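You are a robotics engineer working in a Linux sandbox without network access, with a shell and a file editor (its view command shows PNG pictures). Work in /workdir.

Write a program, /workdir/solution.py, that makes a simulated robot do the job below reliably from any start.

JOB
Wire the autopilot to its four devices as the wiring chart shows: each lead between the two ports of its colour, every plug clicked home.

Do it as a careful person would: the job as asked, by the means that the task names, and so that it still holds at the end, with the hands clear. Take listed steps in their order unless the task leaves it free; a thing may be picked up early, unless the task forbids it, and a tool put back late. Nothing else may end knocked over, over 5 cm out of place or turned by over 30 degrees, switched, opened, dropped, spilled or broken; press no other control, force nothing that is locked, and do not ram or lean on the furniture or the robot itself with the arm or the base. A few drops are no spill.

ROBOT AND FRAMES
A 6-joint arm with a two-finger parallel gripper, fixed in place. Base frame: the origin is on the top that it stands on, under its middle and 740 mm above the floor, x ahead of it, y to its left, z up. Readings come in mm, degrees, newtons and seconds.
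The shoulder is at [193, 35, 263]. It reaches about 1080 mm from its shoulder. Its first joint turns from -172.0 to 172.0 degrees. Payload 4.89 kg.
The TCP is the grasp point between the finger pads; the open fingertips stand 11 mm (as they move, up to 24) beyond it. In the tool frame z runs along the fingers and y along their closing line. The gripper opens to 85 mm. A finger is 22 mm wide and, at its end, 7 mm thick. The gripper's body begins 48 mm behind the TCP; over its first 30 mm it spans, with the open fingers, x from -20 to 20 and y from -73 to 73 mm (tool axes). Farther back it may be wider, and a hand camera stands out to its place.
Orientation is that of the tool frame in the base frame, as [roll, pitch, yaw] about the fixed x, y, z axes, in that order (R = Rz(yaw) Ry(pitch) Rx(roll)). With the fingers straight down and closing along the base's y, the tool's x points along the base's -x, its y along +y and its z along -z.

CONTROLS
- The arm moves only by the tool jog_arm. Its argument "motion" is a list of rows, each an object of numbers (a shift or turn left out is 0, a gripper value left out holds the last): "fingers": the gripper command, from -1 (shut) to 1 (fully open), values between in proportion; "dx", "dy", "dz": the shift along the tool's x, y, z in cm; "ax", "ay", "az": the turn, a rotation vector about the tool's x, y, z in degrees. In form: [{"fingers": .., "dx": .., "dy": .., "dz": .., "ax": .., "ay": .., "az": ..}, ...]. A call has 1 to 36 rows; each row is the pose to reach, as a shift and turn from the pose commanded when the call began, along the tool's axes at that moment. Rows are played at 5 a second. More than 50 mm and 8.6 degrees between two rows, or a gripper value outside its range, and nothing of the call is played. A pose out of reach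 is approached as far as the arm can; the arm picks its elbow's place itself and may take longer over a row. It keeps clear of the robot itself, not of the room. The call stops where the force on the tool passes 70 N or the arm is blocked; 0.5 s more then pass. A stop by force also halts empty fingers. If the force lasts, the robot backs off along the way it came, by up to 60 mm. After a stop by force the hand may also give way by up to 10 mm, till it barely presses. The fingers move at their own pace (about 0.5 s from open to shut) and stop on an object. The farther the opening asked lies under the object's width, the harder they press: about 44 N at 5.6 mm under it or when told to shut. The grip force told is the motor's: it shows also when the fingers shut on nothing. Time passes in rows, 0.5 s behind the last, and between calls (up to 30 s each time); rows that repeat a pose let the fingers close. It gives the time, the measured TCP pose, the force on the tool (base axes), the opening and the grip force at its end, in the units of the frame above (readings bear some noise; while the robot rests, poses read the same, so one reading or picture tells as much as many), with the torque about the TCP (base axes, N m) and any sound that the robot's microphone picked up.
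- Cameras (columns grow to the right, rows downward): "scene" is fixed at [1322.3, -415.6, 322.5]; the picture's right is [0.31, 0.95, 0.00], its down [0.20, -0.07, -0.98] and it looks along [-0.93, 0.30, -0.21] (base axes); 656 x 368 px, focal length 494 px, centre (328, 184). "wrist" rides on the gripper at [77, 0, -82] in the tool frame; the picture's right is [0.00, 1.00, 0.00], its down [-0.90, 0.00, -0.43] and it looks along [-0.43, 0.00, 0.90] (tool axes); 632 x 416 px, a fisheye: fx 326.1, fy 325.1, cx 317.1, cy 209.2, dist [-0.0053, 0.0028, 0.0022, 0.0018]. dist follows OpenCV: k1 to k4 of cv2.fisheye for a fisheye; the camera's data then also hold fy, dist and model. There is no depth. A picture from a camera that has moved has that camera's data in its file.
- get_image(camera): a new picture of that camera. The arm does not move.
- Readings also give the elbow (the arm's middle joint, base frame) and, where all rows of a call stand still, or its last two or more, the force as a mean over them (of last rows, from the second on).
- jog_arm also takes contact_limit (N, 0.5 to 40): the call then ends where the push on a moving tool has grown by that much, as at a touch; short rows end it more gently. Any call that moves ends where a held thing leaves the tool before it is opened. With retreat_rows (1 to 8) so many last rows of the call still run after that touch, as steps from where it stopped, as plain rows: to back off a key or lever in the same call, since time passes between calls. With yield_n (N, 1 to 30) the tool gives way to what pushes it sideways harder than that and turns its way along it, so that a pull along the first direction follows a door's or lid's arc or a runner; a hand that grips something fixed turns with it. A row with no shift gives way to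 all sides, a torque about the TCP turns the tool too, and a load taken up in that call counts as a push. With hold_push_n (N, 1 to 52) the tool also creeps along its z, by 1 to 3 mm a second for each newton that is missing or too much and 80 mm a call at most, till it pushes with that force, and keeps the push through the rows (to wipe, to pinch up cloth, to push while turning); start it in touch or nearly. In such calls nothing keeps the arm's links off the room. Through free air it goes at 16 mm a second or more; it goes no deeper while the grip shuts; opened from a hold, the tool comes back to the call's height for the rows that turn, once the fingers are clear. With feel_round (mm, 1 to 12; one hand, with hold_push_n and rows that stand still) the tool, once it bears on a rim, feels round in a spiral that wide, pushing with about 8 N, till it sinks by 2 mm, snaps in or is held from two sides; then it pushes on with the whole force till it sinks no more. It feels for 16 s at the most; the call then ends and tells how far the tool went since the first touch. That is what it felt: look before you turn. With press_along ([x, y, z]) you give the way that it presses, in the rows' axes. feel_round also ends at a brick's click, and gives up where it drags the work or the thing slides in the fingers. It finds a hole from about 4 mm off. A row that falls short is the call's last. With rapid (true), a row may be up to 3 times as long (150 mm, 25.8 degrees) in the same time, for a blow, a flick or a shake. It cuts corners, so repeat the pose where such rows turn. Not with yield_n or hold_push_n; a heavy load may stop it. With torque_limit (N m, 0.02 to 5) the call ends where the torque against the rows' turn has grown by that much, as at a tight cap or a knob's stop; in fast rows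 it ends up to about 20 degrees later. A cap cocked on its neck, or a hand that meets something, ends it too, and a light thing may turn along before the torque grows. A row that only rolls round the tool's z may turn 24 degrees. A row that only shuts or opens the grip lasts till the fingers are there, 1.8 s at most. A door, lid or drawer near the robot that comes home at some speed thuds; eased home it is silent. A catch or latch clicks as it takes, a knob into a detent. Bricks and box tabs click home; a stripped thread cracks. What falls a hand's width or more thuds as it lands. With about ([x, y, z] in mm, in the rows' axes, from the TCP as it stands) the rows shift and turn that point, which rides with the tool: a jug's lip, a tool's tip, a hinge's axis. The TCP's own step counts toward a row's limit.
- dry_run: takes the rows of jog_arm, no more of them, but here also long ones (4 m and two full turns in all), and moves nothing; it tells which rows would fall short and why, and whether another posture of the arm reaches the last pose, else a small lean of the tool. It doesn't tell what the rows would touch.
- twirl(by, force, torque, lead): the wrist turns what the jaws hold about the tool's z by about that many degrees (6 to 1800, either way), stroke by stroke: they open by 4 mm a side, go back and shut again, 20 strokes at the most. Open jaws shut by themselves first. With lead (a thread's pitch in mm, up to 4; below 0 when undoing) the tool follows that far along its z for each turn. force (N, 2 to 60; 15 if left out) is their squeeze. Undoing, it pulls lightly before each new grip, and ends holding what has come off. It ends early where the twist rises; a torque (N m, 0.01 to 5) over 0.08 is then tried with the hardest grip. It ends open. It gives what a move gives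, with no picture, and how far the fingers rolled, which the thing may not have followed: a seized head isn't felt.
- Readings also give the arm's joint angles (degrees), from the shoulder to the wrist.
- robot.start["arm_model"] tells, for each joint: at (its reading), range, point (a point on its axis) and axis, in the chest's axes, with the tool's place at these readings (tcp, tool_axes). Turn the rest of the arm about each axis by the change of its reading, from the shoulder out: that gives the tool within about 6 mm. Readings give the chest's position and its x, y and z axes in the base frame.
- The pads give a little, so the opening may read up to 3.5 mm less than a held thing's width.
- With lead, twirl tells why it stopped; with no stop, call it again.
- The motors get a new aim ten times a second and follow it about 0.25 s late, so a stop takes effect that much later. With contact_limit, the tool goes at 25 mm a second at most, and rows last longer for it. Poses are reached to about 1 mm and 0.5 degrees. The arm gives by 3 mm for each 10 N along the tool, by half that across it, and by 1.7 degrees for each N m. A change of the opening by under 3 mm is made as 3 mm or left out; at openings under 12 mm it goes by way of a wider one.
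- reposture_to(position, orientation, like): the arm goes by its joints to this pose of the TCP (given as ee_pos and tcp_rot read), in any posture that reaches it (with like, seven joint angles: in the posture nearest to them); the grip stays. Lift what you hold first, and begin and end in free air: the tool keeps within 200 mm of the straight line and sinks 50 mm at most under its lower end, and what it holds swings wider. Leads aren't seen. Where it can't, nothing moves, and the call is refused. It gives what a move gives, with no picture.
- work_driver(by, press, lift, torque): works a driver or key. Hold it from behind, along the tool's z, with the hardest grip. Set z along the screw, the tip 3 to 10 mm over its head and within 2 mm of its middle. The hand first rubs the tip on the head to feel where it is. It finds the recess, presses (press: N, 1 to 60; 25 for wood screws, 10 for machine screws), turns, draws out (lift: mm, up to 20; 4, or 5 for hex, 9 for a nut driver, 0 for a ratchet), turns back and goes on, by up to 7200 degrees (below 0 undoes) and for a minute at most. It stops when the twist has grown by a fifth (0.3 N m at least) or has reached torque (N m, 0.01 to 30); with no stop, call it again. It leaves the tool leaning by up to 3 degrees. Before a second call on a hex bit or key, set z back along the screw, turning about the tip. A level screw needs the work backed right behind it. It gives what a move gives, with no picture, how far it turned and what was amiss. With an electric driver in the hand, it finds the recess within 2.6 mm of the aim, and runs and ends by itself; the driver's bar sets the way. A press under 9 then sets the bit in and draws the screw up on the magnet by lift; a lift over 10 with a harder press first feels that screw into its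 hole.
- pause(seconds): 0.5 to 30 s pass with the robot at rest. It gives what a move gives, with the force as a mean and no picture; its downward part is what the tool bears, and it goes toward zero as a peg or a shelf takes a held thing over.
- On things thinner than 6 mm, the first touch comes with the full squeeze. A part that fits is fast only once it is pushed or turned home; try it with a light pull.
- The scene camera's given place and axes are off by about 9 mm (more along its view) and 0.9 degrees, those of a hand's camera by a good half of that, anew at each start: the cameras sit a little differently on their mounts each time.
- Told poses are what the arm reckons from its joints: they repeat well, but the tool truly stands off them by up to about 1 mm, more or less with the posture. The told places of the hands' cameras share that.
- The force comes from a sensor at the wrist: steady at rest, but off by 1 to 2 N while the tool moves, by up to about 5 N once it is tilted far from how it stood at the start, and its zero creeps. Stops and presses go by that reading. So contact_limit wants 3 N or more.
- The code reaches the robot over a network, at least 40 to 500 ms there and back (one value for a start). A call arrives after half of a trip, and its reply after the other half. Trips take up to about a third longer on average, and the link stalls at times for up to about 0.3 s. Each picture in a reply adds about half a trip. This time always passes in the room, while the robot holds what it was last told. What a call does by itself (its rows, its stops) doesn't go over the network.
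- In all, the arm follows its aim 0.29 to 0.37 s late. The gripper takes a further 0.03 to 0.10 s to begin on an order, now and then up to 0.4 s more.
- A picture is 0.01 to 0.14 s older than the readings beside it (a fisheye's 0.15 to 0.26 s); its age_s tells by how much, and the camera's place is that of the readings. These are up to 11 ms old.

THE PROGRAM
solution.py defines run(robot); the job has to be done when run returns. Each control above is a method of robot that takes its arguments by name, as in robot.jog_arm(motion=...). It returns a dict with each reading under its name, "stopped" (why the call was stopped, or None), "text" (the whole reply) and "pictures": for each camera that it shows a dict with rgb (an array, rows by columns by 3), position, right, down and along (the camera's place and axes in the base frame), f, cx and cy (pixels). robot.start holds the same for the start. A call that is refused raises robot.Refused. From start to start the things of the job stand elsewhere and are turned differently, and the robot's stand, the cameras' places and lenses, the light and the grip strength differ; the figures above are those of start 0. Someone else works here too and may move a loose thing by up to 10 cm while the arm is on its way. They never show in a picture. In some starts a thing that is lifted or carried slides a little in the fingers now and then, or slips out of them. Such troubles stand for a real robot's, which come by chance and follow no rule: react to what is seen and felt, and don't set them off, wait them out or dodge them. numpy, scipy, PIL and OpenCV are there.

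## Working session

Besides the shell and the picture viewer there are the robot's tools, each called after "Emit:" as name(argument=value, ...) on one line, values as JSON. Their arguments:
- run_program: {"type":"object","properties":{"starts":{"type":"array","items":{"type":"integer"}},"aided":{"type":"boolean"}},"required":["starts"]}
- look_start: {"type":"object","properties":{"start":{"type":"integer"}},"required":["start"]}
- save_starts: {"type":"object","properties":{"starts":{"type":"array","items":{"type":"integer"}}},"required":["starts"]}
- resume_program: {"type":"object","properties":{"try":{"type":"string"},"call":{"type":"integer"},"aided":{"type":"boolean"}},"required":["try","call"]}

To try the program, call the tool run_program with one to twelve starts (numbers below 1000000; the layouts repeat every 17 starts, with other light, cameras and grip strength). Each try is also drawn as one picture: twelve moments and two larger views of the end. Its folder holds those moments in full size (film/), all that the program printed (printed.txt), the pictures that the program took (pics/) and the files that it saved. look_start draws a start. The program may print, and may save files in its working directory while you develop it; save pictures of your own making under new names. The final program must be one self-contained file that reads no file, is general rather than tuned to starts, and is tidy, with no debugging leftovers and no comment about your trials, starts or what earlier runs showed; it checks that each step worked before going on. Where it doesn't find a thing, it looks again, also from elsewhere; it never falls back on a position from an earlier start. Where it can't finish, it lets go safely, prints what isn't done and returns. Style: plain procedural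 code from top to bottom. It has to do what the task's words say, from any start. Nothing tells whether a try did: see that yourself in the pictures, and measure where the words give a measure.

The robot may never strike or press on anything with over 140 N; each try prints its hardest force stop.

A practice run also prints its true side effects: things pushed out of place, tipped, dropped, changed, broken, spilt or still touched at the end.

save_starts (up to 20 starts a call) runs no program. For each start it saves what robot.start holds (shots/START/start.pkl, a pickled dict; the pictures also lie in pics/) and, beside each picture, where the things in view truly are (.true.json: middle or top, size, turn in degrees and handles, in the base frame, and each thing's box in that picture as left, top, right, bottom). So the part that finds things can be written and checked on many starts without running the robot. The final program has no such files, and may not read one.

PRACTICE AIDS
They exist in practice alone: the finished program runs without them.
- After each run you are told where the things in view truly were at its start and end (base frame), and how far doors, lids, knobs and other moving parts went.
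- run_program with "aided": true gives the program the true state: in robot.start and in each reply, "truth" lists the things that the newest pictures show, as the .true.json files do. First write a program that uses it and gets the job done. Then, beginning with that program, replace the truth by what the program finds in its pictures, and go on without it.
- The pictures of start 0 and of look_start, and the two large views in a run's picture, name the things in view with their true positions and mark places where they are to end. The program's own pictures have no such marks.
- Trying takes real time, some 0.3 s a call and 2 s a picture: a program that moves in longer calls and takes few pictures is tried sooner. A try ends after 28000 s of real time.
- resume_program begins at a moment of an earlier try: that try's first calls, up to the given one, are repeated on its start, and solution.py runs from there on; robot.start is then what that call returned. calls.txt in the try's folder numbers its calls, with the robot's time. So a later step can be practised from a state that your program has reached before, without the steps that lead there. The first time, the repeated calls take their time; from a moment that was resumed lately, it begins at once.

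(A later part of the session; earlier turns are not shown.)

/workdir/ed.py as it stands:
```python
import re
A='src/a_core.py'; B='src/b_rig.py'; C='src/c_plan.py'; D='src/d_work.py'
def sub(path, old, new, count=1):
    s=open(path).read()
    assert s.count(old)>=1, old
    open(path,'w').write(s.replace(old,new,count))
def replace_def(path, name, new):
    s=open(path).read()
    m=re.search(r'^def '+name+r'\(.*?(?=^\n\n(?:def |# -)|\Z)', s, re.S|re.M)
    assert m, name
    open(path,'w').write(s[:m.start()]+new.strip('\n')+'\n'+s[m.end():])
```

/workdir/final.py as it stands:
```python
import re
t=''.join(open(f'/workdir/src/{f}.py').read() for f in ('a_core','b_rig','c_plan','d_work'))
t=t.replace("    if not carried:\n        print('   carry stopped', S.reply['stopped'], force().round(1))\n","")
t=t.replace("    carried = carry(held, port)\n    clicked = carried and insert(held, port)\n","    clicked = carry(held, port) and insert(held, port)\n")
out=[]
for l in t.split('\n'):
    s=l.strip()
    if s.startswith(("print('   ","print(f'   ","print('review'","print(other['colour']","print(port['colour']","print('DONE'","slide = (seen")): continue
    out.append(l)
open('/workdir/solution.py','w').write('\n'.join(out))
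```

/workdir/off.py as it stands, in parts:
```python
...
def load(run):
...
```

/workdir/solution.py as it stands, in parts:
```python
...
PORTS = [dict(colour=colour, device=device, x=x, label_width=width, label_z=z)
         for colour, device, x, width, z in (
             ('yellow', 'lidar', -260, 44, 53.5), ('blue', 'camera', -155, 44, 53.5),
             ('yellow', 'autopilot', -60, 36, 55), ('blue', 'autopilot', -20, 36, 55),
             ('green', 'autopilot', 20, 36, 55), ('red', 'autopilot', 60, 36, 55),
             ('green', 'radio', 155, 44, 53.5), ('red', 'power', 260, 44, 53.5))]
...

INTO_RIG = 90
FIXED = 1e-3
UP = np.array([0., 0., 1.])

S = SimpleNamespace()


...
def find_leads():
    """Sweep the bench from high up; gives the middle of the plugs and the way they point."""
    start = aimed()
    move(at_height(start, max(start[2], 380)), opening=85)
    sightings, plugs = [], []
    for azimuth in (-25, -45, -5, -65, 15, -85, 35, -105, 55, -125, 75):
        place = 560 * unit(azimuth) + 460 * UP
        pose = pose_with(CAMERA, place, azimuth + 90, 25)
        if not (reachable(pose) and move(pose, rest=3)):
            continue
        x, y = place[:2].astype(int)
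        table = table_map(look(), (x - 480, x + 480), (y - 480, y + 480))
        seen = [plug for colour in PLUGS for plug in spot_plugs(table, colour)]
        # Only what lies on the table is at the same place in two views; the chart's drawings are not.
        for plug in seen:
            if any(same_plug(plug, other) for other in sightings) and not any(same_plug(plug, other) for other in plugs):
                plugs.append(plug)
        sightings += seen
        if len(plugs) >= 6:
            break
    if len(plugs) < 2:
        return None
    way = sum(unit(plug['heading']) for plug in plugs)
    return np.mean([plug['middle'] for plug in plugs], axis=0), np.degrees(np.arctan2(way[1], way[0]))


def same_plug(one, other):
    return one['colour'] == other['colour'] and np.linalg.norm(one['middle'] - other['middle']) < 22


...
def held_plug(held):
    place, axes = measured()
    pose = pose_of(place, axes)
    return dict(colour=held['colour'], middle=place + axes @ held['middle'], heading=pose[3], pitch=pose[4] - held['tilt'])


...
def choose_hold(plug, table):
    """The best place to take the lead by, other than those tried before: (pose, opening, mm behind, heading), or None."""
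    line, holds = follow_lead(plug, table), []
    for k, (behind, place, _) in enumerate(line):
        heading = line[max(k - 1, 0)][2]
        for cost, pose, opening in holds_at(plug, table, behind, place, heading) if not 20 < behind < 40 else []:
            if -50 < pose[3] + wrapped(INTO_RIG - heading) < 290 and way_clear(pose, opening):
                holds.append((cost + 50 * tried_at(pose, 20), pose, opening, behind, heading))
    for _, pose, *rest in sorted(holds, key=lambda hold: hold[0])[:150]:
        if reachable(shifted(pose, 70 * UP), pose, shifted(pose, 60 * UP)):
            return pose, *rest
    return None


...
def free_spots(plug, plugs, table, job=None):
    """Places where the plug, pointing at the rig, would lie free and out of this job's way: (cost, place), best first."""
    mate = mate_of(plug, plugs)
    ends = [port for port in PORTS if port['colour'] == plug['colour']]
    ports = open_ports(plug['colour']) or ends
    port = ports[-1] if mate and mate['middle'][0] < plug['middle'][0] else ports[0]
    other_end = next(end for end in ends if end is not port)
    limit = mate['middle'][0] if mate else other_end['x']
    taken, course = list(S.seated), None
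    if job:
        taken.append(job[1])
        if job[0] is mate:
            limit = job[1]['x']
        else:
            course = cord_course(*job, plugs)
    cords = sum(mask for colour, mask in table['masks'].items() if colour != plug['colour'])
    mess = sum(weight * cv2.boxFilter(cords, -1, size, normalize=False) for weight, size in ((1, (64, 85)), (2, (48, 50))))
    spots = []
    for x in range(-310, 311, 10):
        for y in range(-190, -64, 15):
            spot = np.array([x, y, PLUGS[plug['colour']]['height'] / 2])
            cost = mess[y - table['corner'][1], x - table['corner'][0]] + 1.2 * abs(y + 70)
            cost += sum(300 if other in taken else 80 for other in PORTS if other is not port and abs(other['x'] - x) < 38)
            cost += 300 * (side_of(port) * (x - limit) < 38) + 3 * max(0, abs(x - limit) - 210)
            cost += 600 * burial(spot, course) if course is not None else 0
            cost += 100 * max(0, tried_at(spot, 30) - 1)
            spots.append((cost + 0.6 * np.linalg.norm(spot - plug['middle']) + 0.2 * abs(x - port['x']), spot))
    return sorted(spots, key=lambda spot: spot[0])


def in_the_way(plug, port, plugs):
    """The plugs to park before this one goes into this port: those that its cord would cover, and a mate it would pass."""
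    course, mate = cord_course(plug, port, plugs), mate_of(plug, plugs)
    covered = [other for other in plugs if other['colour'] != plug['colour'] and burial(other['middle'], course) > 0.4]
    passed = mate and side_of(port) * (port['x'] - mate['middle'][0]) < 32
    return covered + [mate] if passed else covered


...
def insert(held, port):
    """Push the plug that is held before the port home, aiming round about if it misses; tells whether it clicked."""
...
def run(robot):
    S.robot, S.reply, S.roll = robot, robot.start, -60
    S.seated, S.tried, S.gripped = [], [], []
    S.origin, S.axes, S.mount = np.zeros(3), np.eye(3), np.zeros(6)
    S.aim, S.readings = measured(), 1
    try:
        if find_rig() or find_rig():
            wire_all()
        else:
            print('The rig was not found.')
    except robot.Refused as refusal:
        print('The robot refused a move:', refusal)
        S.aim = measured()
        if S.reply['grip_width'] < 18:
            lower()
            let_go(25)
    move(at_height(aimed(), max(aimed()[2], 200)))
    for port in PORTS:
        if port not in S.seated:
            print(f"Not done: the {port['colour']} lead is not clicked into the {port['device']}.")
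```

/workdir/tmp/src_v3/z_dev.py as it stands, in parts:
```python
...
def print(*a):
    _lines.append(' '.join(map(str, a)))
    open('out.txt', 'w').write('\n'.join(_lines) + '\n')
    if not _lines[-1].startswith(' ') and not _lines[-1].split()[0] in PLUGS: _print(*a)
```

```bash
cd /workdir; cat > tmp/e44.py <<'E'
import sys; sys.path.insert(0,'/workdir')
from ed import *
sub(B,"if any(same_plug(plug, other) for other in sightings) and not any(same_plug(plug, other) for other in plugs):","if among(plug, sightings) and not among(plug, plugs):")
replace_def(B,'same_plug','''def among(plug, plugs):
    return any(other['colour'] == plug['colour'] and np.linalg.norm(other['middle'] - plug['middle']) < 22
               for other in plugs)
''')
sub(C,"middle=place + axes @ held['middle'], heading=pose[3], pitch=pose[4] - held['tilt'])","middle=place + axes @ held['middle'],\n                heading=pose[3], pitch=pose[4] - held['tilt'])")
sub(C,'"""The best place to take the lead by, other than those tried before: (pose, opening, mm behind, heading), or None."""','"""The best place to take the lead by, a new one if it can be: (pose, opening, mm behind, heading), or None."""')
sub(C,'"""Places where the plug, pointing at the rig, would lie free and out of this job\'s way: (cost, place), best first."""','"""Places where the plug would lie free and out of this job\'s way: (cost, place), the best first."""')
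sub(C,"normalize=False) for weight, size in ((1, (64, 85)), (2, (48, 50))))","normalize=False)\n               for weight, size in ((1, (64, 85)), (2, (48, 50))))")
sub(C,"cost += sum(300 if other in taken else 80 for other in PORTS if other is not port and abs(other['x'] - x) < 38)","cost += sum(300 if other in taken else 80\n                        for other in PORTS if other is not port and abs(other['x'] - x) < 38)")
sub(C,'"""The plugs to park before this one goes into this port: those that its cord would cover, and a mate it would pass."""','"""The plugs to park before this one goes in: those that its cord would cover, and a mate that it would pass."""')
sub(A,"INTO_RIG = 90\nFIXED = 1e-3\nUP = np.array([0., 0., 1.])\n\nS = SimpleNamespace()\n",'''INTO_RIG = 90  # the heading of a plug that points into a port
FIXED = 1e-3  # the leeway of what a fit may not change
UP = np.array([0., 0., 1.])

# What is known so far: the last reply, the frame in use, the camera's mount, the seated ports and the grips tried.
S = SimpleNamespace()
''')
sub(D,"""            print(f"Not done: the {port['colour']} lead is not clicked into the {port['device']}.")""","""            print(f"Not done: the {port['colour']} lead is not clicked into the {port['device']}.")
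    if len(S.seated) == len(PORTS):
        print('All eight plugs are home.')""")
E
python tmp/e44.py; python final.py; awk 'length>120' solution.py; python - <<'E'
import ast,re
t=open('/workdir/solution.py').read()
tree=ast.parse(t)
for n in tree.body:
    if isinstance(n,ast.FunctionDef):
        if len(re.findall(r'\b'+n.name+r'\b',t))<2: print('unused',n.name)
        st={x.id for x in ast.walk(n) if isinstance(x,ast.Name) and isinstance(x.ctx,ast.Store)}
        ld={x.id for x in ast.walk(n) if isinstance(x,ast.Name) and isinstance(x.ctx,ast.Load)}
        args={a.arg for a in n.args.args}
        if (st|args)-ld-{'_'}: print(n.name,(st|args)-ld-{'_'})
E
sed -n '/^# -* looking about/,$p' solution.py
```

```text
unused run
# ---------------------------------------------------------------- looking about

def turn_wrist(port, flipped):
    """Have the wrist flipped or as it was at first, turning it at a safe place before this port."""
    for share, y, z in ((0.77, -200, 200), (0.65, -180, 180), (0.55, -170, 160), (0.85, -220, 190)):
        pose = np.array([share * port['x'], y, z, INTO_RIG, 10, 0])
        if wrist_flipped() != flipped and reachable(pose) and travel(pose, height=0 if aimed()[2] > 90 else 95):
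            flip_wrist(pose)


def look_from(poses, height=130):
    """A view from the first of these poses that the hand can take, or None."""
    for pose in poses:
        if hand_clear(pose, 85) and reachable(pose) and travel(pose, height, rest=3, opening=85):
            return look()
    return None


def overview(x, y):
    """Look at the table before the rig from above; gives the table map and the loose plugs in it."""
    view = look_from(pose_with(CAMERA, [x * share, y, 320], INTO_RIG, 30) for share in (1, 0.5, 0)) or look()
    table = table_map(view, (-560, 560), (-420, 30))
    taken = on_level(view, project(view, np.array([seated_plug(port)['middle'] for port in PORTS])), 7)
    plugs = []
    for colour in PLUGS:
        if open_ports(colour):
            plugs += [plug for plug in spot_plugs(table, colour) if plug['middle'][1] < -5
                      and np.linalg.norm(taken - plug['middle'], axis=1).min() > 15][:len(open_ports(colour))]
    return table, plugs


def map_round(plug, view, z):
    x, y = plug['middle'][:2].astype(int)
    return table_map(view, (x - 190, x + 190), (y - 190, y + 190), z + 5)


def locate(plug, views, z):
    """The plug's pose in these views, from the guess that it rests this high; None if it is not seen there."""
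    near = [other for view in views for other in spot_plugs(map_round(plug, view, z), plug['colour'])
            if np.linalg.norm(other['middle'] - plug['middle']) < 20 + 0.8 * z]
    if not near:
        return None
    flat = max(near, key=lambda other: other['score'])
    plug = fit_plug(dict(flat, middle=flat['middle'] + z * UP), views, [6, 6, 6, 15, 10])
    if abs(plug['pitch']) < 3 and plug['middle'][2] < flat['middle'][2] + 2.5:
        return fit_plug(flat, views, [6, 6, FIXED, 15, FIXED])
    return plug


def examine(plug):
    """Look at a plug from close by and from two sides; gives its pose and the map round it, or None."""
    views = []
    for aside in (60, -60, 0, 100, -100):
        place = (plug['middle'] + aside * unit(plug['heading'] + 90) - 10 * unit(plug['heading']))[:2]
        leans = (np.clip(plug['heading'], 60, 120), 22), (INTO_RIG, 35), (120, 40)
        view = look_from((pose_with(CAMERA, [*place, 195], *lean) for lean in leans), height=80)
        views += [view] if view else []
        if len(views) == 2:
            break
    best = locate(plug, views, 0)
    for z in (20, 40) if len(views) == 2 else ():
        if best is None or best['misfit'] > 0.15:
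            higher = locate(plug, views, z)
            best = higher if higher and higher['misfit'] <= 0.15 else best
    if best is None:
        return None
    maps = [map_round(best, view, perch(best)) for view in views]
    masks = {colour: np.max([table['masks'][colour] for table in maps], axis=0) for colour in PLUGS}
    return best, dict(maps[0], masks=masks)


def inspect_ports(ports):
    """Look at neighbouring ports from close by; gives (plug, port) for each that holds a plug, home or not."""
    x, found = np.mean([port['x'] for port in ports]), {}
    for shift, y, tilt in ((0, -55, 35), (30, -70, 42), (-25, -45, 35), (50, -90, 45)):
        view = look_from([pose_with(CAMERA, [x + shift, y, 200], INTO_RIG, tilt)])
        for port in ports if view else []:
            label = project(view, label_middle(port) + [[-30, 0, -8], [30, 0, -8], [30, 0, 30], [-30, 0, 30]])
            for tint in view['tints'].values():
                cv2.fillConvexPoly(tint, label.astype(np.int32), 1)
            plug = fit_plug(seated_plug(port), [view], [8, 1, 0.3, 3, 1])
            if plug['misfit'] < 0.15 and plug['middle'][1] < -BODY / 2 + 4:
                found.setdefault(port['x'], (plug, port))
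        if view and all(port['x'] in found for port in ports if port in S.seated):
            break
    return list(found.values())


# ---------------------------------------------------------------- handling one plug

def check_held(held, view):
    """The held plug with its place in the fingers as the view shows it, or None if it is not there."""
    expected = held_plug(held)
    seen = fit_plug(expected, [view], [8, 1, FIXED, 2, FIXED])
    if seen['misfit'] > 0.2:
        return None
    place, axes = measured()
    return dict(held, middle=axes.T @ (seen['middle'] - place))


def come_down(plug, pose, opening):
    """Bring the open fingers down to this pose, unless the plug has been moved meanwhile."""
    travel(shifted(pose, 55 * UP), height=80, opening=opening, rest=3)
    again = fit_plug(plug, [look()], [4, 4, FIXED, 6, FIXED])
    if again['misfit'] > 0.3 or np.linalg.norm(again['middle'] - plug['middle']) > 4.5:
        return False
    if move(shifted(pose, 16 * UP), step=8, contact_limit=6):
        move(pose, step=2.5, contact_limit=6)
    return aimed()[2] < pose[2] + 3


def let_go(opening):
    set_fingers(opening)
    move(shifted(aimed(), 60 * UP - 12 * unit(aimed()[3])), step=15)


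def pick_up(plug, pose, opening):
    """Grip the plug; gives how it is held, or None."""
    if not come_down(plug, pose, opening):
        return None
    width = set_fingers(0)
    if abs(width - PLUGS[plug['colour']]['width']) > 1.5:
        return None
    return check_held(in_hand(plug, pose_of(*measured())), look())


def draw_out(plug):
    """Raise what is gripped a little and, if the plug lies close to the rig, draw it out from under things."""
    tip = plug['middle'] + (BODY / 2 + PLUGS[plug['colour']]['tip']) * unit(plug['heading'])
    overhang = 60 if any(abs(port['x'] - tip[0]) < 30 for port in S.seated) else 12
    back = max(0, tip[1] + overhang, plug['middle'][1] + 30)
    start = aimed()
    return move(shifted(start, [0, 0, 2]), shifted(start, [0, -back, 6]), step=6, rest=0, contact_limit=7)


def lay_down(spots, behind, heading, low):
    """Lay the plug on the first spot within reach, turned toward the rig as far as the wrist allows.

    The lead is held this far behind the plug's middle, where it has this heading, by fingertips that were this low.
    """
    drop = 0 if behind < 20 else behind + 20
    start, turn = aimed(), wrapped(INTO_RIG - heading)
    for share in (1, 0.6, 0.3):
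        ahead = unit(heading + share * turn)
        for _, spot in spots[:25]:
            for lean in (0, 20):
                corner = spot * [1, 1, 0] - (behind + 0.15 * drop) * ahead + (low + 2 + 0.05 * drop + lean / 3) * UP
                end = pose_with(CORNER, corner, start[3] + share * turn, start[4] + lean)
                touch = shifted(end, 0.8 * drop * ahead + (drop + 5) * UP)
                way = [at_height(pose, max(start[2], drop + 90)) for pose in (start, touch)] + [touch, end]
                if way_clear(end, 30) and hand_clear(touch, 30) and reachable(*way):
                    move(*way, step=6, contact_limit=7)
                    return np.linalg.norm(aimed()[:3] - end[:3]) < 12
    return False


def shift_plug(plug, near, spots):
    """Take a plug by its body or its cord to a free spot; tells whether there was a place to take it by."""
    hold = choose_hold(plug, near)
    if hold is None:
        return False
    pose, opening, behind, heading = hold
    S.tried.append(pose[:3])
    if come_down(plug, pose, opening):
        width = set_fingers(0)
        low = (pose[:3] + hand_axes(*pose[3:]) @ CORNER)[2] - perch(plug)
        alone = 1 < width < (PLUGS[plug['colour']]['width'] + 1.5 if behind < 20 else 5.5)
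        if alone and not (draw_out(plug) and lay_down(spots, behind, heading, low)):
            lower()
    let_go(opening)
    return True


def lower():
    """Bring what is held down to the table, clear of the rig."""
    here = aimed()
    here[1] = min(here[1], -100)
    move(here, at_height(here, 32), step=5, contact_limit=7)


def tip_over(plug, spots):
    """Set a flat plug that was gripped on its side down rolled, to the left and right by turns, to fall flat."""
    place, axes = measured()
    middle = axes.T @ (plug['middle'] - place) * [1, 0, 1]
    tilt, S.roll = aimed()[4], -S.roll
    draw_out(plug)
    for _, spot in spots[:120:3]:
        upright, rolled = (pose_with(middle, [*spot[:2], 14 + tilt / 2], INTO_RIG, tilt, roll) for roll in (0, S.roll))
        away = shifted(rolled, -35 * hand_axes(*rolled[3:])[:, 2] + 10 * UP)
        way = [at_height(aimed(), 90), at_height(upright, 90), shifted(rolled, 30 * UP), rolled]
        if hand_clear(rolled, 26) and hand_clear(away, 26) and reachable(*way, away):
            move(*way, step=6, contact_limit=7)
            set_fingers(PLUGS[plug['colour']]['height'] + 7)
            move(away, at_height(upright, 90), step=8)
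            return
    lower()


def short_of_home(held):
    return -BODY / 2 - held_plug(held)['middle'][1]


def push_home(held):
    """Push the plug straight ahead, harder only while its tip is part way in the port; tells whether it clicked."""
    idle, clicked = force(), False
    for limit in (20, 30, 38):
        binding = (force() - idle) * [1, 0, 1]
        start = shifted(aimed(), 0.18 * binding * (np.linalg.norm(binding) > 1.5))
        move(shifted(start, [0, 1, 0]), shifted(start, [0, short_of_home(held) + 0.6 * limit, 0]),
             step=1.2, rest=0, contact_limit=limit)
        clicked |= 'snap' in S.reply['text']
        if not (holding_plug() and 1 < short_of_home(held) < PLUGS[held['colour']]['tip'] - 1.8):
            break
    return clicked


def gate(port):
    """Where the middle of a plug is when its tip is just before this port."""
    return seated_plug(port)['middle'] - [0, PLUGS[port['colour']]['tip'] + 4, 0]


def carry(held, port):
    """Bring the gripped plug before the port; tells whether it got there."""
    before = hand_for(held, gate(port))
    over = shifted(before, [0, -14, 24])
    return (draw_out(held_plug(held))
            and move(at_height(aimed(), over[2]), over, step=8, rest=0, contact_limit=9)
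            and move(before, step=5, rest=2, contact_limit=9))


def back_off(held, port):
    move(shifted(aimed(), [0, gate(port)[1] - 2 - held_plug(held)['middle'][1], 0]), step=3, rest=2)


def insert(held, port):
    """Push the plug that is held before the port home, aiming round about if it misses; tells whether it clicked."""
    gripped = held['middle']
    for aside, rise in ((0, 0), (0, -1.2), (0, 1.1), (0.9, 0), (-0.9, 0), (0, -2.4)):
        held = check_held(held, look()) if holding_plug() else None
        if held is None or np.linalg.norm(held['middle'] - gripped) > 3:
            break
        move(hand_for(held, gate(port) + [aside, 0, rise]), step=3)
        if push_home(held):
            return True
        back_off(held, port)
    move(shifted(aimed(), [0, -20, 0]), step=5, contact_limit=9)
    return False


def plug_in(plug, port, grip, spots):
    """Take the plug with this grip and put it into the port; tells whether it clicked."""
    kind = PLUGS[plug['colour']]
    held = pick_up(plug, *grip)
    if held is None:
        S.gripped.append(plug['middle'])
        if not kind['round'] and abs(S.reply['grip_width'] - kind['height']) < 1:
            tip_over(plug, spots)
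        let_go(grip[1])
        return False
    clicked = carry(held, port) and insert(held, port)
    if not clicked and holding_plug() and not lay_down(spots, 7, aimed()[3], 1):
        lower()
    let_go(kind['width'] + 9)
    return clicked


def wire(plug, port, spots):
    """One try at putting this loose plug into this port, or else at getting it free; tells whether it clicked."""
    seen = examine(plug)
    if seen is None:
        return False
    plug, near = seen
    stuck = sum(np.linalg.norm(plug['middle'] - other) < 8 for other in S.gripped) > 1
    if not stuck and free_grips(plug, port, near):
        turn_wrist(port, port in S.cramped)
    grip = None if stuck else choose_grip(plug, port, near)
    clicked = grip is not None and plug_in(plug, port, grip, spots)
    turn_wrist(port, False)
    if grip is None:
        shift_plug(plug, near, spots)
    return clicked


def press_in(plug, port):
    """Grip a plug that sits loosely or askew in its port, set it straight and push it on."""
    opening = PLUGS[plug['colour']]['width'] + 9
    turn_wrist(port, port in S.cramped)
    held = pick_up(plug, grip_on(plug, 14 if wrist_flipped() else 35), opening)
    if held is not None:
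        move(hand_for(held, [port['x'], held_plug(held)['middle'][1], PORT_Z]), step=1)
        if not push_home(held) and short_of_home(held) > HOME_WITHIN:
            back_off(held, port)
            if not insert(held, port):
                lower()
    let_go(opening)
    turn_wrist(port, False)


# ---------------------------------------------------------------- the job

def survey():
    """The table map and the loose plugs; looks from further places while no plug is seen."""
    for x, y in ((0, -200), (-140, -150), (150, -150), (0, -100), (0, -300)):
        table, plugs = overview(x, y)
        if plugs:
            break
    return table, plugs


def do_next(tries, parked):
    """Wire one more plug, or first park one that is in its way; tells whether there was anything to do."""
    table, plugs = survey()
    if not plugs:
        return False
    plug, port = next_job(table, plugs, tries)
    for other in in_the_way(plug, port, plugs):
        if parked[other['colour']] < 3:
            parked[other['colour']] += 1
            seen = examine(other)
            if not (seen and shift_plug(*seen, free_spots(other, plugs, table, (plug, port)))):
                tries[port['x']] += 1
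            return True
    if wire(plug, port, free_spots(plug, plugs, table)):
        S.seated.append(port)
    else:
        tries[port['x']] += 1
    return True


def gap(plug, port):
    """How far a plug in this port is from sitting home and straight."""
    aside, ahead, _ = plug['middle'] - seated_plug(port)['middle']
    return max(0.5 - ahead, abs(aside) - 0.5)


def review_ports():
    """Push home what has been tugged out a little, and bring the list of seated plugs up to date by sight."""
    for ports in (PORTS[:2], PORTS[2:6], PORTS[6:]):
        found = inspect_ports(ports)
        for _ in range(2):
            slack = [(plug, port) for plug, port in found if gap(plug, port) > 1]
            for plug, port in slack:
                press_in(plug, port)
            found = inspect_ports(ports) if slack else found
        S.seated = ([port for port in S.seated if port not in ports]
                    + [port for plug, port in found if gap(plug, port) < HOME_WITHIN])


def wire_all():
    move(at_height(aimed(), 130))
    S.cramped = [port for port in PORTS if cramped(port)]
    tries, parked = {port['x']: 0 for port in PORTS}, dict.fromkeys(PLUGS, 0)
    for _ in range(3):
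        for _ in range(16):
            if len(S.seated) == len(PORTS) or not do_next(tries, parked):
                break
        review_ports()
        if len(S.seated) == len(PORTS):
            break


def run(robot):
    S.robot, S.reply, S.roll = robot, robot.start, -60
    S.seated, S.tried, S.gripped = [], [], []
    S.origin, S.axes, S.mount = np.zeros(3), np.eye(3), np.zeros(6)
    S.aim, S.readings = measured(), 1
    try:
        if find_rig() or find_rig():
            wire_all()
        else:
            print('The rig was not found.')
    except robot.Refused as refusal:
        print('The robot refused a move:', refusal)
        S.aim = measured()
        if S.reply['grip_width'] < 18:
            lower()
            let_go(25)
    move(at_height(aimed(), max(aimed()[2], 200)))
    for port in PORTS:
        if port not in S.seated:
            print(f"Not done: the {port['colour']} lead is not clicked into the {port['device']}.")
    if len(S.seated) == len(PORTS):
        print('All eight plugs are home.')
```

Emit:
run_program(starts=[102,103,104,105,106,107,108,109,110,111,112,113])

```text
start 102: the program ran to its end; ended at 625 s after 310 calls; force stops 0; side effects: none; picture: runs/034_start102/film.png
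truly, at the start (base frame, mm): yellow lead middle [534.0, -171.0, 3.0]; yellow plug middle [495.0, -69.0, 7.0], turned 5.0 degrees; yellow plug middle [555.0, -63.0, 7.0], turned 4.0 degrees; blue lead middle [286.0, -183.0, 3.0]; blue plug middle [313.0, -79.0, 6.0], turned -31.0 degrees; blue plug middle [364.0, -109.0, 6.0], turned -31.0 degrees; green lead middle [784.0, -212.0, 3.0]; green plug middle [703.0, -137.0, 7.0], turned 31.0 degrees; green plug middle [754.0, -105.0, 7.0], turned 31.0 degrees; red lead middle [608.0, -254.0, 3.0]; red plug middle [531.0, -177.0, 7.0], turned 28.0 degrees; red plug middle [592.0, -142.0, 7.0], turned 23.0 degrees; wiring chart middle [509.0, 248.0, 133.0], turned -4.0 degrees
truly, at the end (base frame, mm): yellow lead middle [396.0, -132.0, 24.0]; yellow plug middle [280.0, -38.0, 40.0], turned 0.0 degrees; yellow plug middle [480.0, -38.0, 40.0], turned 0.0 degrees; blue lead middle [427.0, -136.0, 21.0]; blue plug middle [385.0, -40.0, 40.0], turned 0.0 degrees; blue plug middle [520.0, -39.0, 40.0], turned 0.0 degrees; green lead middle [627.0, -140.0, 20.0]; green plug middle [560.0, -37.0, 40.0], turned 0.0 degrees; green plug middle [695.0, -37.0, 40.0], turned 0.0 degrees; red lead middle [700.0, -133.0, 19.0]; red plug middle [600.0, -39.0, 40.0], turned 0.0 degrees; red plug middle [800.0, -39.0, 40.0], turned 0.0 degrees; wiring chart middle [509.0, 248.0, 133.0], turned -4.0 degrees
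All eight plugs are home.

start 103: the program ran to its end; ended at 539 s after 311 calls; force stops 0; side effects: none; picture: runs/034_start103/film.png
truly, at the start (base frame, mm): yellow lead middle [457.0, -161.0, 3.0]; yellow plug middle [410.0, -62.0, 7.0], turned 10.0 degrees; yellow plug middle [469.0, -52.0, 7.0], turned 10.0 degrees; blue lead middle [345.0, -267.0, 3.0]; blue plug middle [295.0, -171.0, 6.0], turned 11.0 degrees; blue plug middle [354.0, -160.0, 6.0], turned 11.0 degrees; green lead middle [751.0, -233.0, 3.0]; green plug middle [716.0, -129.0, 7.0], turned 3.0 degrees; green plug middle [776.0, -126.0, 7.0], turned 3.0 degrees; red lead middle [574.0, -214.0, 3.0]; red plug middle [558.0, -107.0, 7.0], turned -8.0 degrees; red plug middle [618.0, -115.0, 7.0], turned -8.0 degrees
truly, at the end (base frame, mm): yellow lead middle [380.0, -134.0, 23.0]; yellow plug middle [280.0, -38.0, 40.0], turned 0.0 degrees; yellow plug middle [480.0, -38.0, 40.0], turned 0.0 degrees; blue lead middle [452.0, -140.0, 19.0]; blue plug middle [385.0, -40.0, 39.0], turned 0.0 degrees; blue plug middle [520.0, -39.0, 40.0], turned 0.0 degrees; green lead middle [629.0, -140.0, 19.0]; green plug middle [560.0, -37.0, 40.0], turned 0.0 degrees; green plug middle [695.0, -37.0, 40.0], turned 0.0 degrees; red lead middle [699.0, -135.0, 24.0]; red plug middle [600.0, -39.0, 40.0], turned 0.0 degrees; red plug middle [800.0, -39.0, 40.0], turned 0.0 degrees; wiring chart middle [673.0, 154.0, 133.0], turned -3.0 degrees
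All eight plugs are home.

start 104: the program ran to its end; ended at 561 s after 325 calls; force stops 0; side effects: none; picture: runs/034_start104/film.png
truly, at the start (base frame, mm): yellow lead middle [338.0, -432.0, 3.0]; yellow plug middle [382.0, -332.0, 7.0], turned -39.0 degrees; yellow plug middle [428.0, -370.0, 7.0], turned -39.0 degrees; blue lead middle [120.0, -367.0, 3.0]; blue plug middle [169.0, -271.0, 6.0], turned -43.0 degrees; blue plug middle [213.0, -312.0, 6.0], turned -43.0 degrees; green lead middle [461.0, -609.0, 4.0]; green plug middle [534.0, -515.0, 7.0], turned -49.0 degrees; green plug middle [548.0, -566.0, 7.0], turned -45.0 degrees; red lead middle [425.0, -566.0, 4.0]; red plug middle [429.0, -459.0, 7.0], turned -19.0 degrees; red plug middle [487.0, -476.0, 7.0], turned -16.0 degrees
truly, at the end (base frame, mm): yellow lead middle [245.0, -294.0, 22.0]; yellow plug middle [242.0, -154.0, 40.0], turned -45.0 degrees; yellow plug middle [384.0, -295.0, 40.0], turned -45.0 degrees; blue lead middle [292.0, -348.0, 19.0]; blue plug middle [315.0, -230.0, 40.0], turned -45.0 degrees; blue plug middle [411.0, -325.0, 40.0], turned -45.0 degrees; green lead middle [435.0, -485.0, 22.0]; green plug middle [441.0, -352.0, 40.0], turned -45.0 degrees; green plug middle [536.0, -447.0, 40.0], turned -45.0 degrees; red lead middle [464.0, -512.0, 23.0]; red plug middle [467.0, -381.0, 40.0], turned -45.0 degrees; red plug middle [609.0, -523.0, 40.0], turned -45.0 degrees; wiring chart middle [529.0, -139.0, 133.0], turned -36.0 degrees
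All eight plugs are home.

start 105: the program ran to its end; ended at 554 s after 289 calls; force stops 0; side effects: none; picture: runs/034_start105/film.png
truly, at the start (base frame, mm): yellow lead middle [487.0, -250.0, 3.0]; yellow plug middle [434.0, -156.0, 7.0], turned 13.0 degrees; yellow plug middle [492.0, -138.0, 7.0], turned 12.0 degrees; blue lead middle [299.0, -255.0, 3.0]; blue plug middle [271.0, -151.0, 6.0], turned -1.0 degrees; blue plug middle [331.0, -151.0, 6.0], turned -1.0 degrees; green lead middle [794.0, -242.0, 3.0]; green plug middle [755.0, -139.0, 7.0], turned 5.0 degrees; green plug middle [814.0, -133.0, 7.0], turned 5.0 degrees; red lead middle [558.0, -253.0, 5.0]; red plug middle [546.0, -149.0, 6.0], turned -10.0 degrees; red plug middle [604.0, -153.0, 7.0], turned -8.0 degrees; wiring chart middle [667.0, 202.0, 133.0], turned -6.0 degrees
truly, at the end (base frame, mm): yellow lead middle [382.0, -135.0, 22.0]; yellow plug middle [280.0, -38.0, 40.0], turned 0.0 degrees; yellow plug middle [480.0, -37.0, 40.0], turned 0.0 degrees; blue lead middle [452.0, -140.0, 20.0]; blue plug middle [385.0, -40.0, 40.0], turned 0.0 degrees; blue plug middle [520.0, -39.0, 40.0], turned 0.0 degrees; green lead middle [653.0, -136.0, 21.0]; green plug middle [560.0, -37.0, 40.0], turned 0.0 degrees; green plug middle [695.0, -37.0, 40.0], turned 0.0 degrees; red lead middle [684.0, -131.0, 25.0]; red plug middle [600.0, -39.0, 40.0], turned 0.0 degrees; red plug middle [800.0, -39.0, 40.0], turned -1.0 degrees; wiring chart middle [667.0, 202.0, 133.0], turned -6.0 degrees
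All eight plugs are home.

start 106: the program ran to its end; ended at 628 s after 470 calls; force stops 0; side effects: none; picture: runs/034_start106/film.png
truly, at the start (base frame, mm): yellow lead middle [339.0, -436.0, 3.0]; yellow plug middle [370.0, -331.0, 7.0], turned -32.0 degrees; yellow plug middle [421.0, -363.0, 7.0], turned -32.0 degrees; blue lead middle [171.0, -263.0, 3.0]; blue plug middle [242.0, -182.0, 6.0], turned -57.0 degrees; blue plug middle [275.0, -232.0, 6.0], turned -57.0 degrees; green lead middle [476.0, -585.0, 4.0]; green plug middle [531.0, -489.0, 7.0], turned -47.0 degrees; green plug middle [573.0, -533.0, 7.0], turned -46.0 degrees; red lead middle [403.0, -560.0, 4.0]; red plug middle [421.0, -454.0, 7.0], turned -26.0 degrees; red plug middle [475.0, -480.0, 7.0], turned -26.0 degrees; wiring chart middle [520.0, -105.0, 133.0], turned -43.0 degrees
truly, at the end (base frame, mm): yellow lead middle [245.0, -294.0, 22.0]; yellow plug middle [242.0, -154.0, 40.0], turned -45.0 degrees; yellow plug middle [384.0, -295.0, 40.0], turned -45.0 degrees; blue lead middle [292.0, -348.0, 20.0]; blue plug middle [315.0, -230.0, 40.0], turned -45.0 degrees; blue plug middle [411.0, -325.0, 40.0], turned -45.0 degrees; green lead middle [415.0, -472.0, 20.0]; green plug middle [441.0, -352.0, 40.0], turned -45.0 degrees; green plug middle [536.0, -447.0, 40.0], turned -45.0 degrees; red lead middle [468.0, -516.0, 19.0]; red plug middle [467.0, -381.0, 40.0], turned -45.0 degrees; red plug middle [608.0, -523.0, 40.0], turned -47.0 degrees; wiring chart middle [520.0, -105.0, 133.0], turned -43.0 degrees
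All eight plugs are home.

start 107: the program ran to its end; ended at 579 s after 271 calls; force stops 0; side effects: none; picture: runs/034_start107/film.png
truly, at the start (base frame, mm): yellow lead middle [495.0, -211.0, 4.0]; yellow plug middle [431.0, -121.0, 7.0], turned 20.0 degrees; yellow plug middle [488.0, -101.0, 7.0], turned 19.0 degrees; blue lead middle [310.0, -203.0, 3.0]; blue plug middle [292.0, -97.0, 6.0], turned -7.0 degrees; blue plug middle [352.0, -103.0, 6.0], turned -7.0 degrees; green lead middle [675.0, -176.0, 3.0]; green plug middle [708.0, -71.0, 7.0], turned -34.0 degrees; green plug middle [759.0, -104.0, 7.0], turned -33.0 degrees; red lead middle [559.0, -163.0, 3.0]; red plug middle [574.0, -59.0, 7.0], turned -21.0 degrees; red plug middle [629.0, -77.0, 7.0], turned -30.0 degrees
truly, at the end (base frame, mm): yellow lead middle [382.0, -135.0, 22.0]; yellow plug middle [280.0, -37.0, 40.0], turned 0.0 degrees; yellow plug middle [480.0, -38.0, 40.0], turned 0.0 degrees; blue lead middle [452.0, -140.0, 20.0]; blue plug middle [385.0, -39.0, 40.0], turned 0.0 degrees; blue plug middle [520.0, -39.0, 40.0], turned 0.0 degrees; green lead middle [650.0, -138.0, 20.0]; green plug middle [560.0, -37.0, 40.0], turned 1.0 degrees; green plug middle [695.0, -37.0, 40.0], turned 0.0 degrees; red lead middle [682.0, -130.0, 23.0]; red plug middle [600.0, -39.0, 40.0], turned 0.0 degrees; red plug middle [799.0, -40.0, 40.0], turned -2.0 degrees; wiring chart middle [647.0, 206.0, 133.0], turned -9.0 degrees
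All eight plugs are home.

start 108: the program ran to its end; ended at 651 s after 328 calls; force stops 0; side effects: none; picture: runs/034_start108/film.png
truly, at the start (base frame, mm): yellow lead middle [378.0, -212.0, 3.0]; yellow plug middle [416.0, -109.0, 7.0], turned -36.0 degrees; yellow plug middle [464.0, -144.0, 7.0], turned -36.0 degrees; blue lead middle [246.0, -245.0, 3.0]; blue plug middle [241.0, -137.0, 6.0], turned -14.0 degrees; blue plug middle [299.0, -151.0, 6.0], turned -14.0 degrees; green lead middle [718.0, -162.0, 3.0]; green plug middle [711.0, -49.0, 7.0], turned -18.0 degrees; green plug middle [768.0, -67.0, 7.0], turned -18.0 degrees; red lead middle [631.0, -232.0, 3.0]; red plug middle [604.0, -128.0, 7.0], turned -2.0 degrees; red plug middle [664.0, -130.0, 7.0], turned -2.0 degrees
truly, at the end (base frame, mm): yellow lead middle [382.0, -135.0, 22.0]; yellow plug middle [280.0, -38.0, 40.0], turned 0.0 degrees; yellow plug middle [480.0, -38.0, 40.0], turned 0.0 degrees; blue lead middle [452.0, -140.0, 19.0]; blue plug middle [385.0, -40.0, 40.0], turned 0.0 degrees; blue plug middle [520.0, -40.0, 40.0], turned 0.0 degrees; green lead middle [636.0, -140.0, 20.0]; green plug middle [560.0, -37.0, 40.0], turned 0.0 degrees; green plug middle [695.0, -37.0, 40.0], turned 0.0 degrees; red lead middle [699.0, -135.0, 22.0]; red plug middle [600.0, -40.0, 40.0], turned 0.0 degrees; red plug middle [800.0, -40.0, 40.0], turned 0.0 degrees; wiring chart middle [612.0, 224.0, 133.0], turned 9.0 degrees
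All eight plugs are home.

start 109: the program ran to its end; ended at 500 s after 271 calls; force stops 0; side effects: none; picture: runs/034_start109/film.png
truly, at the start (base frame, mm): yellow lead middle [407.0, -257.0, 3.0]; yellow plug middle [414.0, -147.0, 7.0], turned -19.0 degrees; yellow plug middle [470.0, -167.0, 7.0], turned -19.0 degrees; blue lead middle [260.0, -271.0, 3.0]; blue plug middle [288.0, -167.0, 6.0], turned -31.0 degrees; blue plug middle [339.0, -198.0, 6.0], turned -31.0 degrees; green lead middle [784.0, -225.0, 3.0]; green plug middle [793.0, -115.0, 7.0], turned -20.0 degrees; green plug middle [849.0, -136.0, 7.0], turned -20.0 degrees; red lead middle [580.0, -210.0, 3.0]; red plug middle [578.0, -102.0, 7.0], turned -15.0 degrees; red plug middle [636.0, -117.0, 7.0], turned -15.0 degrees; wiring chart middle [559.0, 136.0, 133.0], turned -7.0 degrees
truly, at the end (base frame, mm): yellow lead middle [382.0, -185.0, 22.0]; yellow plug middle [280.0, -88.0, 40.0], turned 0.0 degrees; yellow plug middle [480.0, -88.0, 40.0], turned 0.0 degrees; blue lead middle [452.0, -190.0, 19.0]; blue plug middle [385.0, -90.0, 40.0], turned 0.0 degrees; blue plug middle [520.0, -90.0, 40.0], turned 0.0 degrees; green lead middle [627.0, -191.0, 20.0]; green plug middle [560.0, -88.0, 40.0], turned 0.0 degrees; green plug middle [695.0, -87.0, 40.0], turned 0.0 degrees; red lead middle [699.0, -185.0, 22.0]; red plug middle [600.0, -90.0, 40.0], turned 0.0 degrees; red plug middle [800.0, -90.0, 40.0], turned 0.0 degrees; wiring chart middle [559.0, 136.0, 133.0], turned -7.0 degrees
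All eight plugs are home.

start 110: the program ran to its end; ended at 525 s after 309 calls; force stops 0; side effects: none; picture: runs/034_start110/film.png
truly, at the start (base frame, mm): yellow lead middle [490.0, -292.0, 3.0]; yellow plug middle [474.0, -183.0, 7.0], turned -8.0 degrees; yellow plug middle [534.0, -192.0, 7.0], turned -8.0 degrees; blue lead middle [339.0, -231.0, 3.0]; blue plug middle [314.0, -126.0, 6.0], turned -3.0 degrees; blue plug middle [374.0, -129.0, 6.0], turned -3.0 degrees; green lead middle [761.0, -300.0, 3.0]; green plug middle [719.0, -198.0, 7.0], turned 6.0 degrees; green plug middle [779.0, -191.0, 7.0], turned 6.0 degrees; red lead middle [573.0, -232.0, 3.0]; red plug middle [558.0, -115.0, 7.0], turned -29.0 degrees; red plug middle [610.0, -145.0, 7.0], turned -29.0 degrees; wiring chart middle [545.0, 152.0, 133.0], turned 0.0 degrees
truly, at the end (base frame, mm): yellow lead middle [397.0, -181.0, 25.0]; yellow plug middle [280.0, -88.0, 40.0], turned 0.0 degrees; yellow plug middle [480.0, -88.0, 40.0], turned 0.0 degrees; blue lead middle [428.0, -186.0, 21.0]; blue plug middle [385.0, -90.0, 40.0], turned 0.0 degrees; blue plug middle [520.0, -89.0, 40.0], turned 0.0 degrees; green lead middle [665.0, -177.0, 25.0]; green plug middle [560.0, -87.0, 40.0], turned 1.0 degrees; green plug middle [695.0, -87.0, 40.0], turned 0.0 degrees; red lead middle [694.0, -184.0, 21.0]; red plug middle [600.0, -89.0, 40.0], turned 0.0 degrees; red plug middle [800.0, -89.0, 40.0], turned 0.0 degrees; wiring chart middle [545.0, 152.0, 133.0], turned 0.0 degrees
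All eight plugs are home.

start 111: the program ran to its end; ended at 575 s after 271 calls; force stops 0; side effects: none; picture: runs/034_start111/film.png
truly, at the start (base frame, mm): yellow lead middle [525.0, -206.0, 5.0]; yellow plug middle [490.0, -103.0, 7.0], turned 3.0 degrees; yellow plug middle [547.0, -98.0, 9.0], turned 3.0 degrees; blue lead middle [378.0, -288.0, 2.0]; blue plug middle [293.0, -222.0, 6.0], turned 36.0 degrees; blue plug middle [341.0, -187.0, 6.0], turned 36.0 degrees; green lead middle [711.0, -268.0, 3.0]; green plug middle [740.0, -162.0, 7.0], turned -31.0 degrees; green plug middle [791.0, -193.0, 7.0], turned -31.0 degrees; red lead middle [570.0, -167.0, 3.0]; red plug middle [590.0, -62.0, 7.0], turned -27.0 degrees; red plug middle [644.0, -87.0, 7.0], turned -25.0 degrees
truly, at the end (base frame, mm): yellow lead middle [382.0, -135.0, 22.0]; yellow plug middle [280.0, -37.0, 40.0], turned 0.0 degrees; yellow plug middle [480.0, -37.0, 40.0], turned 0.0 degrees; blue lead middle [452.0, -140.0, 19.0]; blue plug middle [385.0, -39.0, 40.0], turned 0.0 degrees; blue plug middle [520.0, -39.0, 40.0], turned 0.0 degrees; green lead middle [627.0, -140.0, 19.0]; green plug middle [560.0, -37.0, 40.0], turned 0.0 degrees; green plug middle [695.0, -37.0, 40.0], turned 0.0 degrees; red lead middle [700.0, -135.0, 23.0]; red plug middle [600.0, -39.0, 40.0], turned 0.0 degrees; red plug middle [800.0, -39.0, 40.0], turned 0.0 degrees; wiring chart middle [538.0, 202.0, 133.0], turned -18.0 degrees
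All eight plugs are home.

start 112: the program ran to its end; ended at 621 s after 291 calls; force stops 0; side effects: none; picture: runs/034_start112/film.png
truly, at the start (base frame, mm): yellow lead middle [358.0, -168.0, 3.0]; yellow plug middle [368.0, -59.0, 7.0], turned -21.0 degrees; yellow plug middle [424.0, -81.0, 7.0], turned -21.0 degrees; blue lead middle [282.0, -189.0, 4.0]; blue plug middle [253.0, -84.0, 6.0], turned -2.0 degrees; blue plug middle [314.0, -87.0, 6.0], turned 1.0 degrees; green lead middle [722.0, -284.0, 2.0]; green plug middle [721.0, -174.0, 7.0], turned -15.0 degrees; green plug middle [778.0, -188.0, 7.0], turned -15.0 degrees; red lead middle [552.0, -176.0, 3.0]; red plug middle [512.0, -76.0, 7.0], turned 6.0 degrees; red plug middle [571.0, -70.0, 7.0], turned 6.0 degrees; wiring chart middle [422.0, 193.0, 133.0], turned -8.0 degrees
truly, at the end (base frame, mm): yellow lead middle [382.0, -135.0, 22.0]; yellow plug middle [280.0, -38.0, 40.0], turned 0.0 degrees; yellow plug middle [480.0, -38.0, 40.0], turned 0.0 degrees; blue lead middle [452.0, -140.0, 20.0]; blue plug middle [385.0, -40.0, 40.0], turned 0.0 degrees; blue plug middle [520.0, -40.0, 40.0], turned 0.0 degrees; green lead middle [628.0, -140.0, 20.0]; green plug middle [560.0, -37.0, 40.0], turned 0.0 degrees; green plug middle [695.0, -37.0, 40.0], turned 0.0 degrees; red lead middle [699.0, -135.0, 21.0]; red plug middle [600.0, -40.0, 40.0], turned 0.0 degrees; red plug middle [800.0, -40.0, 40.0], turned 0.0 degrees; wiring chart middle [422.0, 193.0, 133.0], turned -8.0 degrees
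All eight plugs are home.

start 113: the program ran to its end; ended at 406 s after 251 calls; force stops 0; side effects: none; picture: runs/034_start113/film.png
truly, at the start (base frame, mm): yellow lead middle [444.0, -233.0, 3.0]; yellow plug middle [465.0, -126.0, 7.0], turned -27.0 degrees; yellow plug middle [519.0, -153.0, 7.0], turned -27.0 degrees; blue lead middle [285.0, -205.0, 3.0]; blue plug middle [318.0, -103.0, 6.0], turned -34.0 degrees; blue plug middle [368.0, -136.0, 6.0], turned -34.0 degrees; green lead middle [735.0, -201.0, 4.0]; green plug middle [696.0, -97.0, 6.0], turned 8.0 degrees; green plug middle [754.0, -94.0, 7.0], turned 4.0 degrees; red lead middle [633.0, -176.0, 3.0]; red plug middle [591.0, -77.0, 7.0], turned 6.0 degrees; red plug middle [650.0, -70.0, 7.0], turned 7.0 degrees; wiring chart middle [451.0, 173.0, 133.0], turned 1.0 degrees
truly, at the end (base frame, mm): yellow lead middle [398.0, -131.0, 25.0]; yellow plug middle [280.0, -38.0, 40.0], turned 0.0 degrees; yellow plug middle [480.0, -38.0, 40.0], turned 0.0 degrees; blue lead middle [428.0, -137.0, 21.0]; blue plug middle [385.0, -40.0, 40.0], turned 0.0 degrees; blue plug middle [520.0, -39.0, 40.0], turned 0.0 degrees; green lead middle [627.0, -140.0, 20.0]; green plug middle [560.0, -37.0, 40.0], turned 0.0 degrees; green plug middle [695.0, -37.0, 40.0], turned 0.0 degrees; red lead middle [700.0, -135.0, 23.0]; red plug middle [600.0, -39.0, 40.0], turned 0.0 degrees; red plug middle [800.0, -39.0, 41.0], turned 0.0 degrees; wiring chart middle [451.0, 173.0, 133.0], turned 1.0 degrees
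All eight plugs are home.
```

```bash
cd /workdir; cp solution.py tmp/final_v1.py; cat src/x_jam.py; tail -3 runs/034_start107/calls.txt; cat runs/034_start107/printed.txt | tail -3; python - <<'E'
import sys; sys.path.insert(0,'/workdir')
import pickle
L=pickle.load(open('/workdir/runs/033_start1010/log.pkl','rb'))
for n,k,r,m in L:
    if 'snap' in r.get('text',''): print(r['text'])
E
grep -l truth runs/*/solution.py | head -3; ls shots | head -3; python - <<'E'
import json,glob
f=sorted(glob.glob('/workdir/shots/*/pics/*wrist.true.json')+glob.glob('/workdir/shots/*/pics/*scene.true.json'))[0]
print(f); print(json.dumps(json.load(open(f)))[:900])
E
```

```text
def run(robot):
    S.robot, S.reply, S.seated = robot, robot.start, []
    S.origin, S.axes = rig_frame([435.19, -327.907, -45.096]); S.mount = np.array([-3.64,-3.59,-1.428,-1.025,-0.226,0.134])
    S.aim, S.readings = measured(), 1
    def say(t): print(t, pose_of(*measured()).round(1), force().round(1), (S.axes.T@S.reply['moment']).round(2), 'SNAP' if 'snap' in S.reply['text'] else '')
    def go(p, **k):
        S.reply = S.robot.jog_arm(motion=rows_for([p]*4), **k); S.aim = p[:3], hand_axes(*p[3:])
    base = aimed(); go(base); say('rest')
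    for d in (1,2,3,1,-1,-2,0):
        go(shifted(base,[0,0,d])); say(f'z{d}')
    for d in (1,2,-1,-2,0):
        go(shifted(base,[d,0,0])); say(f'x{d}')
    for d in (2,4,-2,-4,0):
        go(base+[0,0,0,0,d,0]); say(f'tilt{d}')
    for d in (2,4,6,8,10,12,14,16):
        go(shifted(base,[0,d,0])); say(f'y{d}')
269 575.4 s jog_arm
270 575.8 s get_image
271 578.5 s jog_arm
All eight plugs are home.
clock: 549.3
ee_pos: [520.5, -102.3, 62.7]
tcp_rot: [-179.8, -34.3, 90.0]
wrist_force: [1.5, -1.4, 1.8]
moment: [0.03, 0.15, 0.19]
grip_width: 16.0
gripper_force: 32.8
joint angles: [-42.3, 28.5, 0.0, 119.4, 123.0, 65.5, 42.2]
elbow: [215.1, -131.0, 636.9]
joints allow a turn about the tool's z of: [130.0, -210.0]
chest position: [-0.0, -0.1, 262.9]
chest axes: [[1.0, 0.0001, 0.0], [-0.0001, 1.0, 0.0], [0.0, 0.0, 1.0]]
heard: snap
stopped in row 18: the force on the tool changed by as much as was asked; the commanded pose now lies on the row's line, as far along as the tool got
runs/007_start0/solution.py
runs/007_start1/solution.py
runs/007_start2/solution.py
0
1
10
/workdir/shots/0/pics/000_scene.true.json
{"time_s": 0.0, "things": [{"name": "yellow lead", "centre": [534.0, -171.0, 3.0], "corners": [[502.0, -224.0, 2.0], [578.0, -214.0, 2.0], [557.0, -88.0, 7.0], [497.0, -93.0, 7.0]], "top_z": 7.0, "box": [283, 249, 368, 278]}, {"name": "yellow plug", "centre": [495.0, -69.0, 7.0], "size": [16.0, 13.0, 53.0], "yaw": 5.0, "tilt": 90, "foot_top_z": [0.0, 13.0], "box": [353, 244, 379, 254]}, {"name": "yellow plug", "centre": [555.0, -63.0, 7.0], "size": [16.0, 13.0, 53.0], "yaw": 4.0, "tilt": 90, "foot_top_z": [0.0, 13.0], "box": [367, 254, 395, 265]}, {"name": "blue lead", "centre": [286.0, -183.0, 3.0], "corners": [[301.0, -241.0, 2.0], [353.0, -129.0, 6.0], [301.0, -98.0,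 6.0], [230.0, -207.0, 2.0]], "top_z": 6.0, "box": [253, 216, 319, 233]}, {"name": "blue plug", "centre": [313.0, -79.0, 6.0], "size": [16.0, 12.0, 49.0], "yaw": -31.0, "tilt": 90, "foot_top_z": [0.0, 12.0], "box": [319, 2
```

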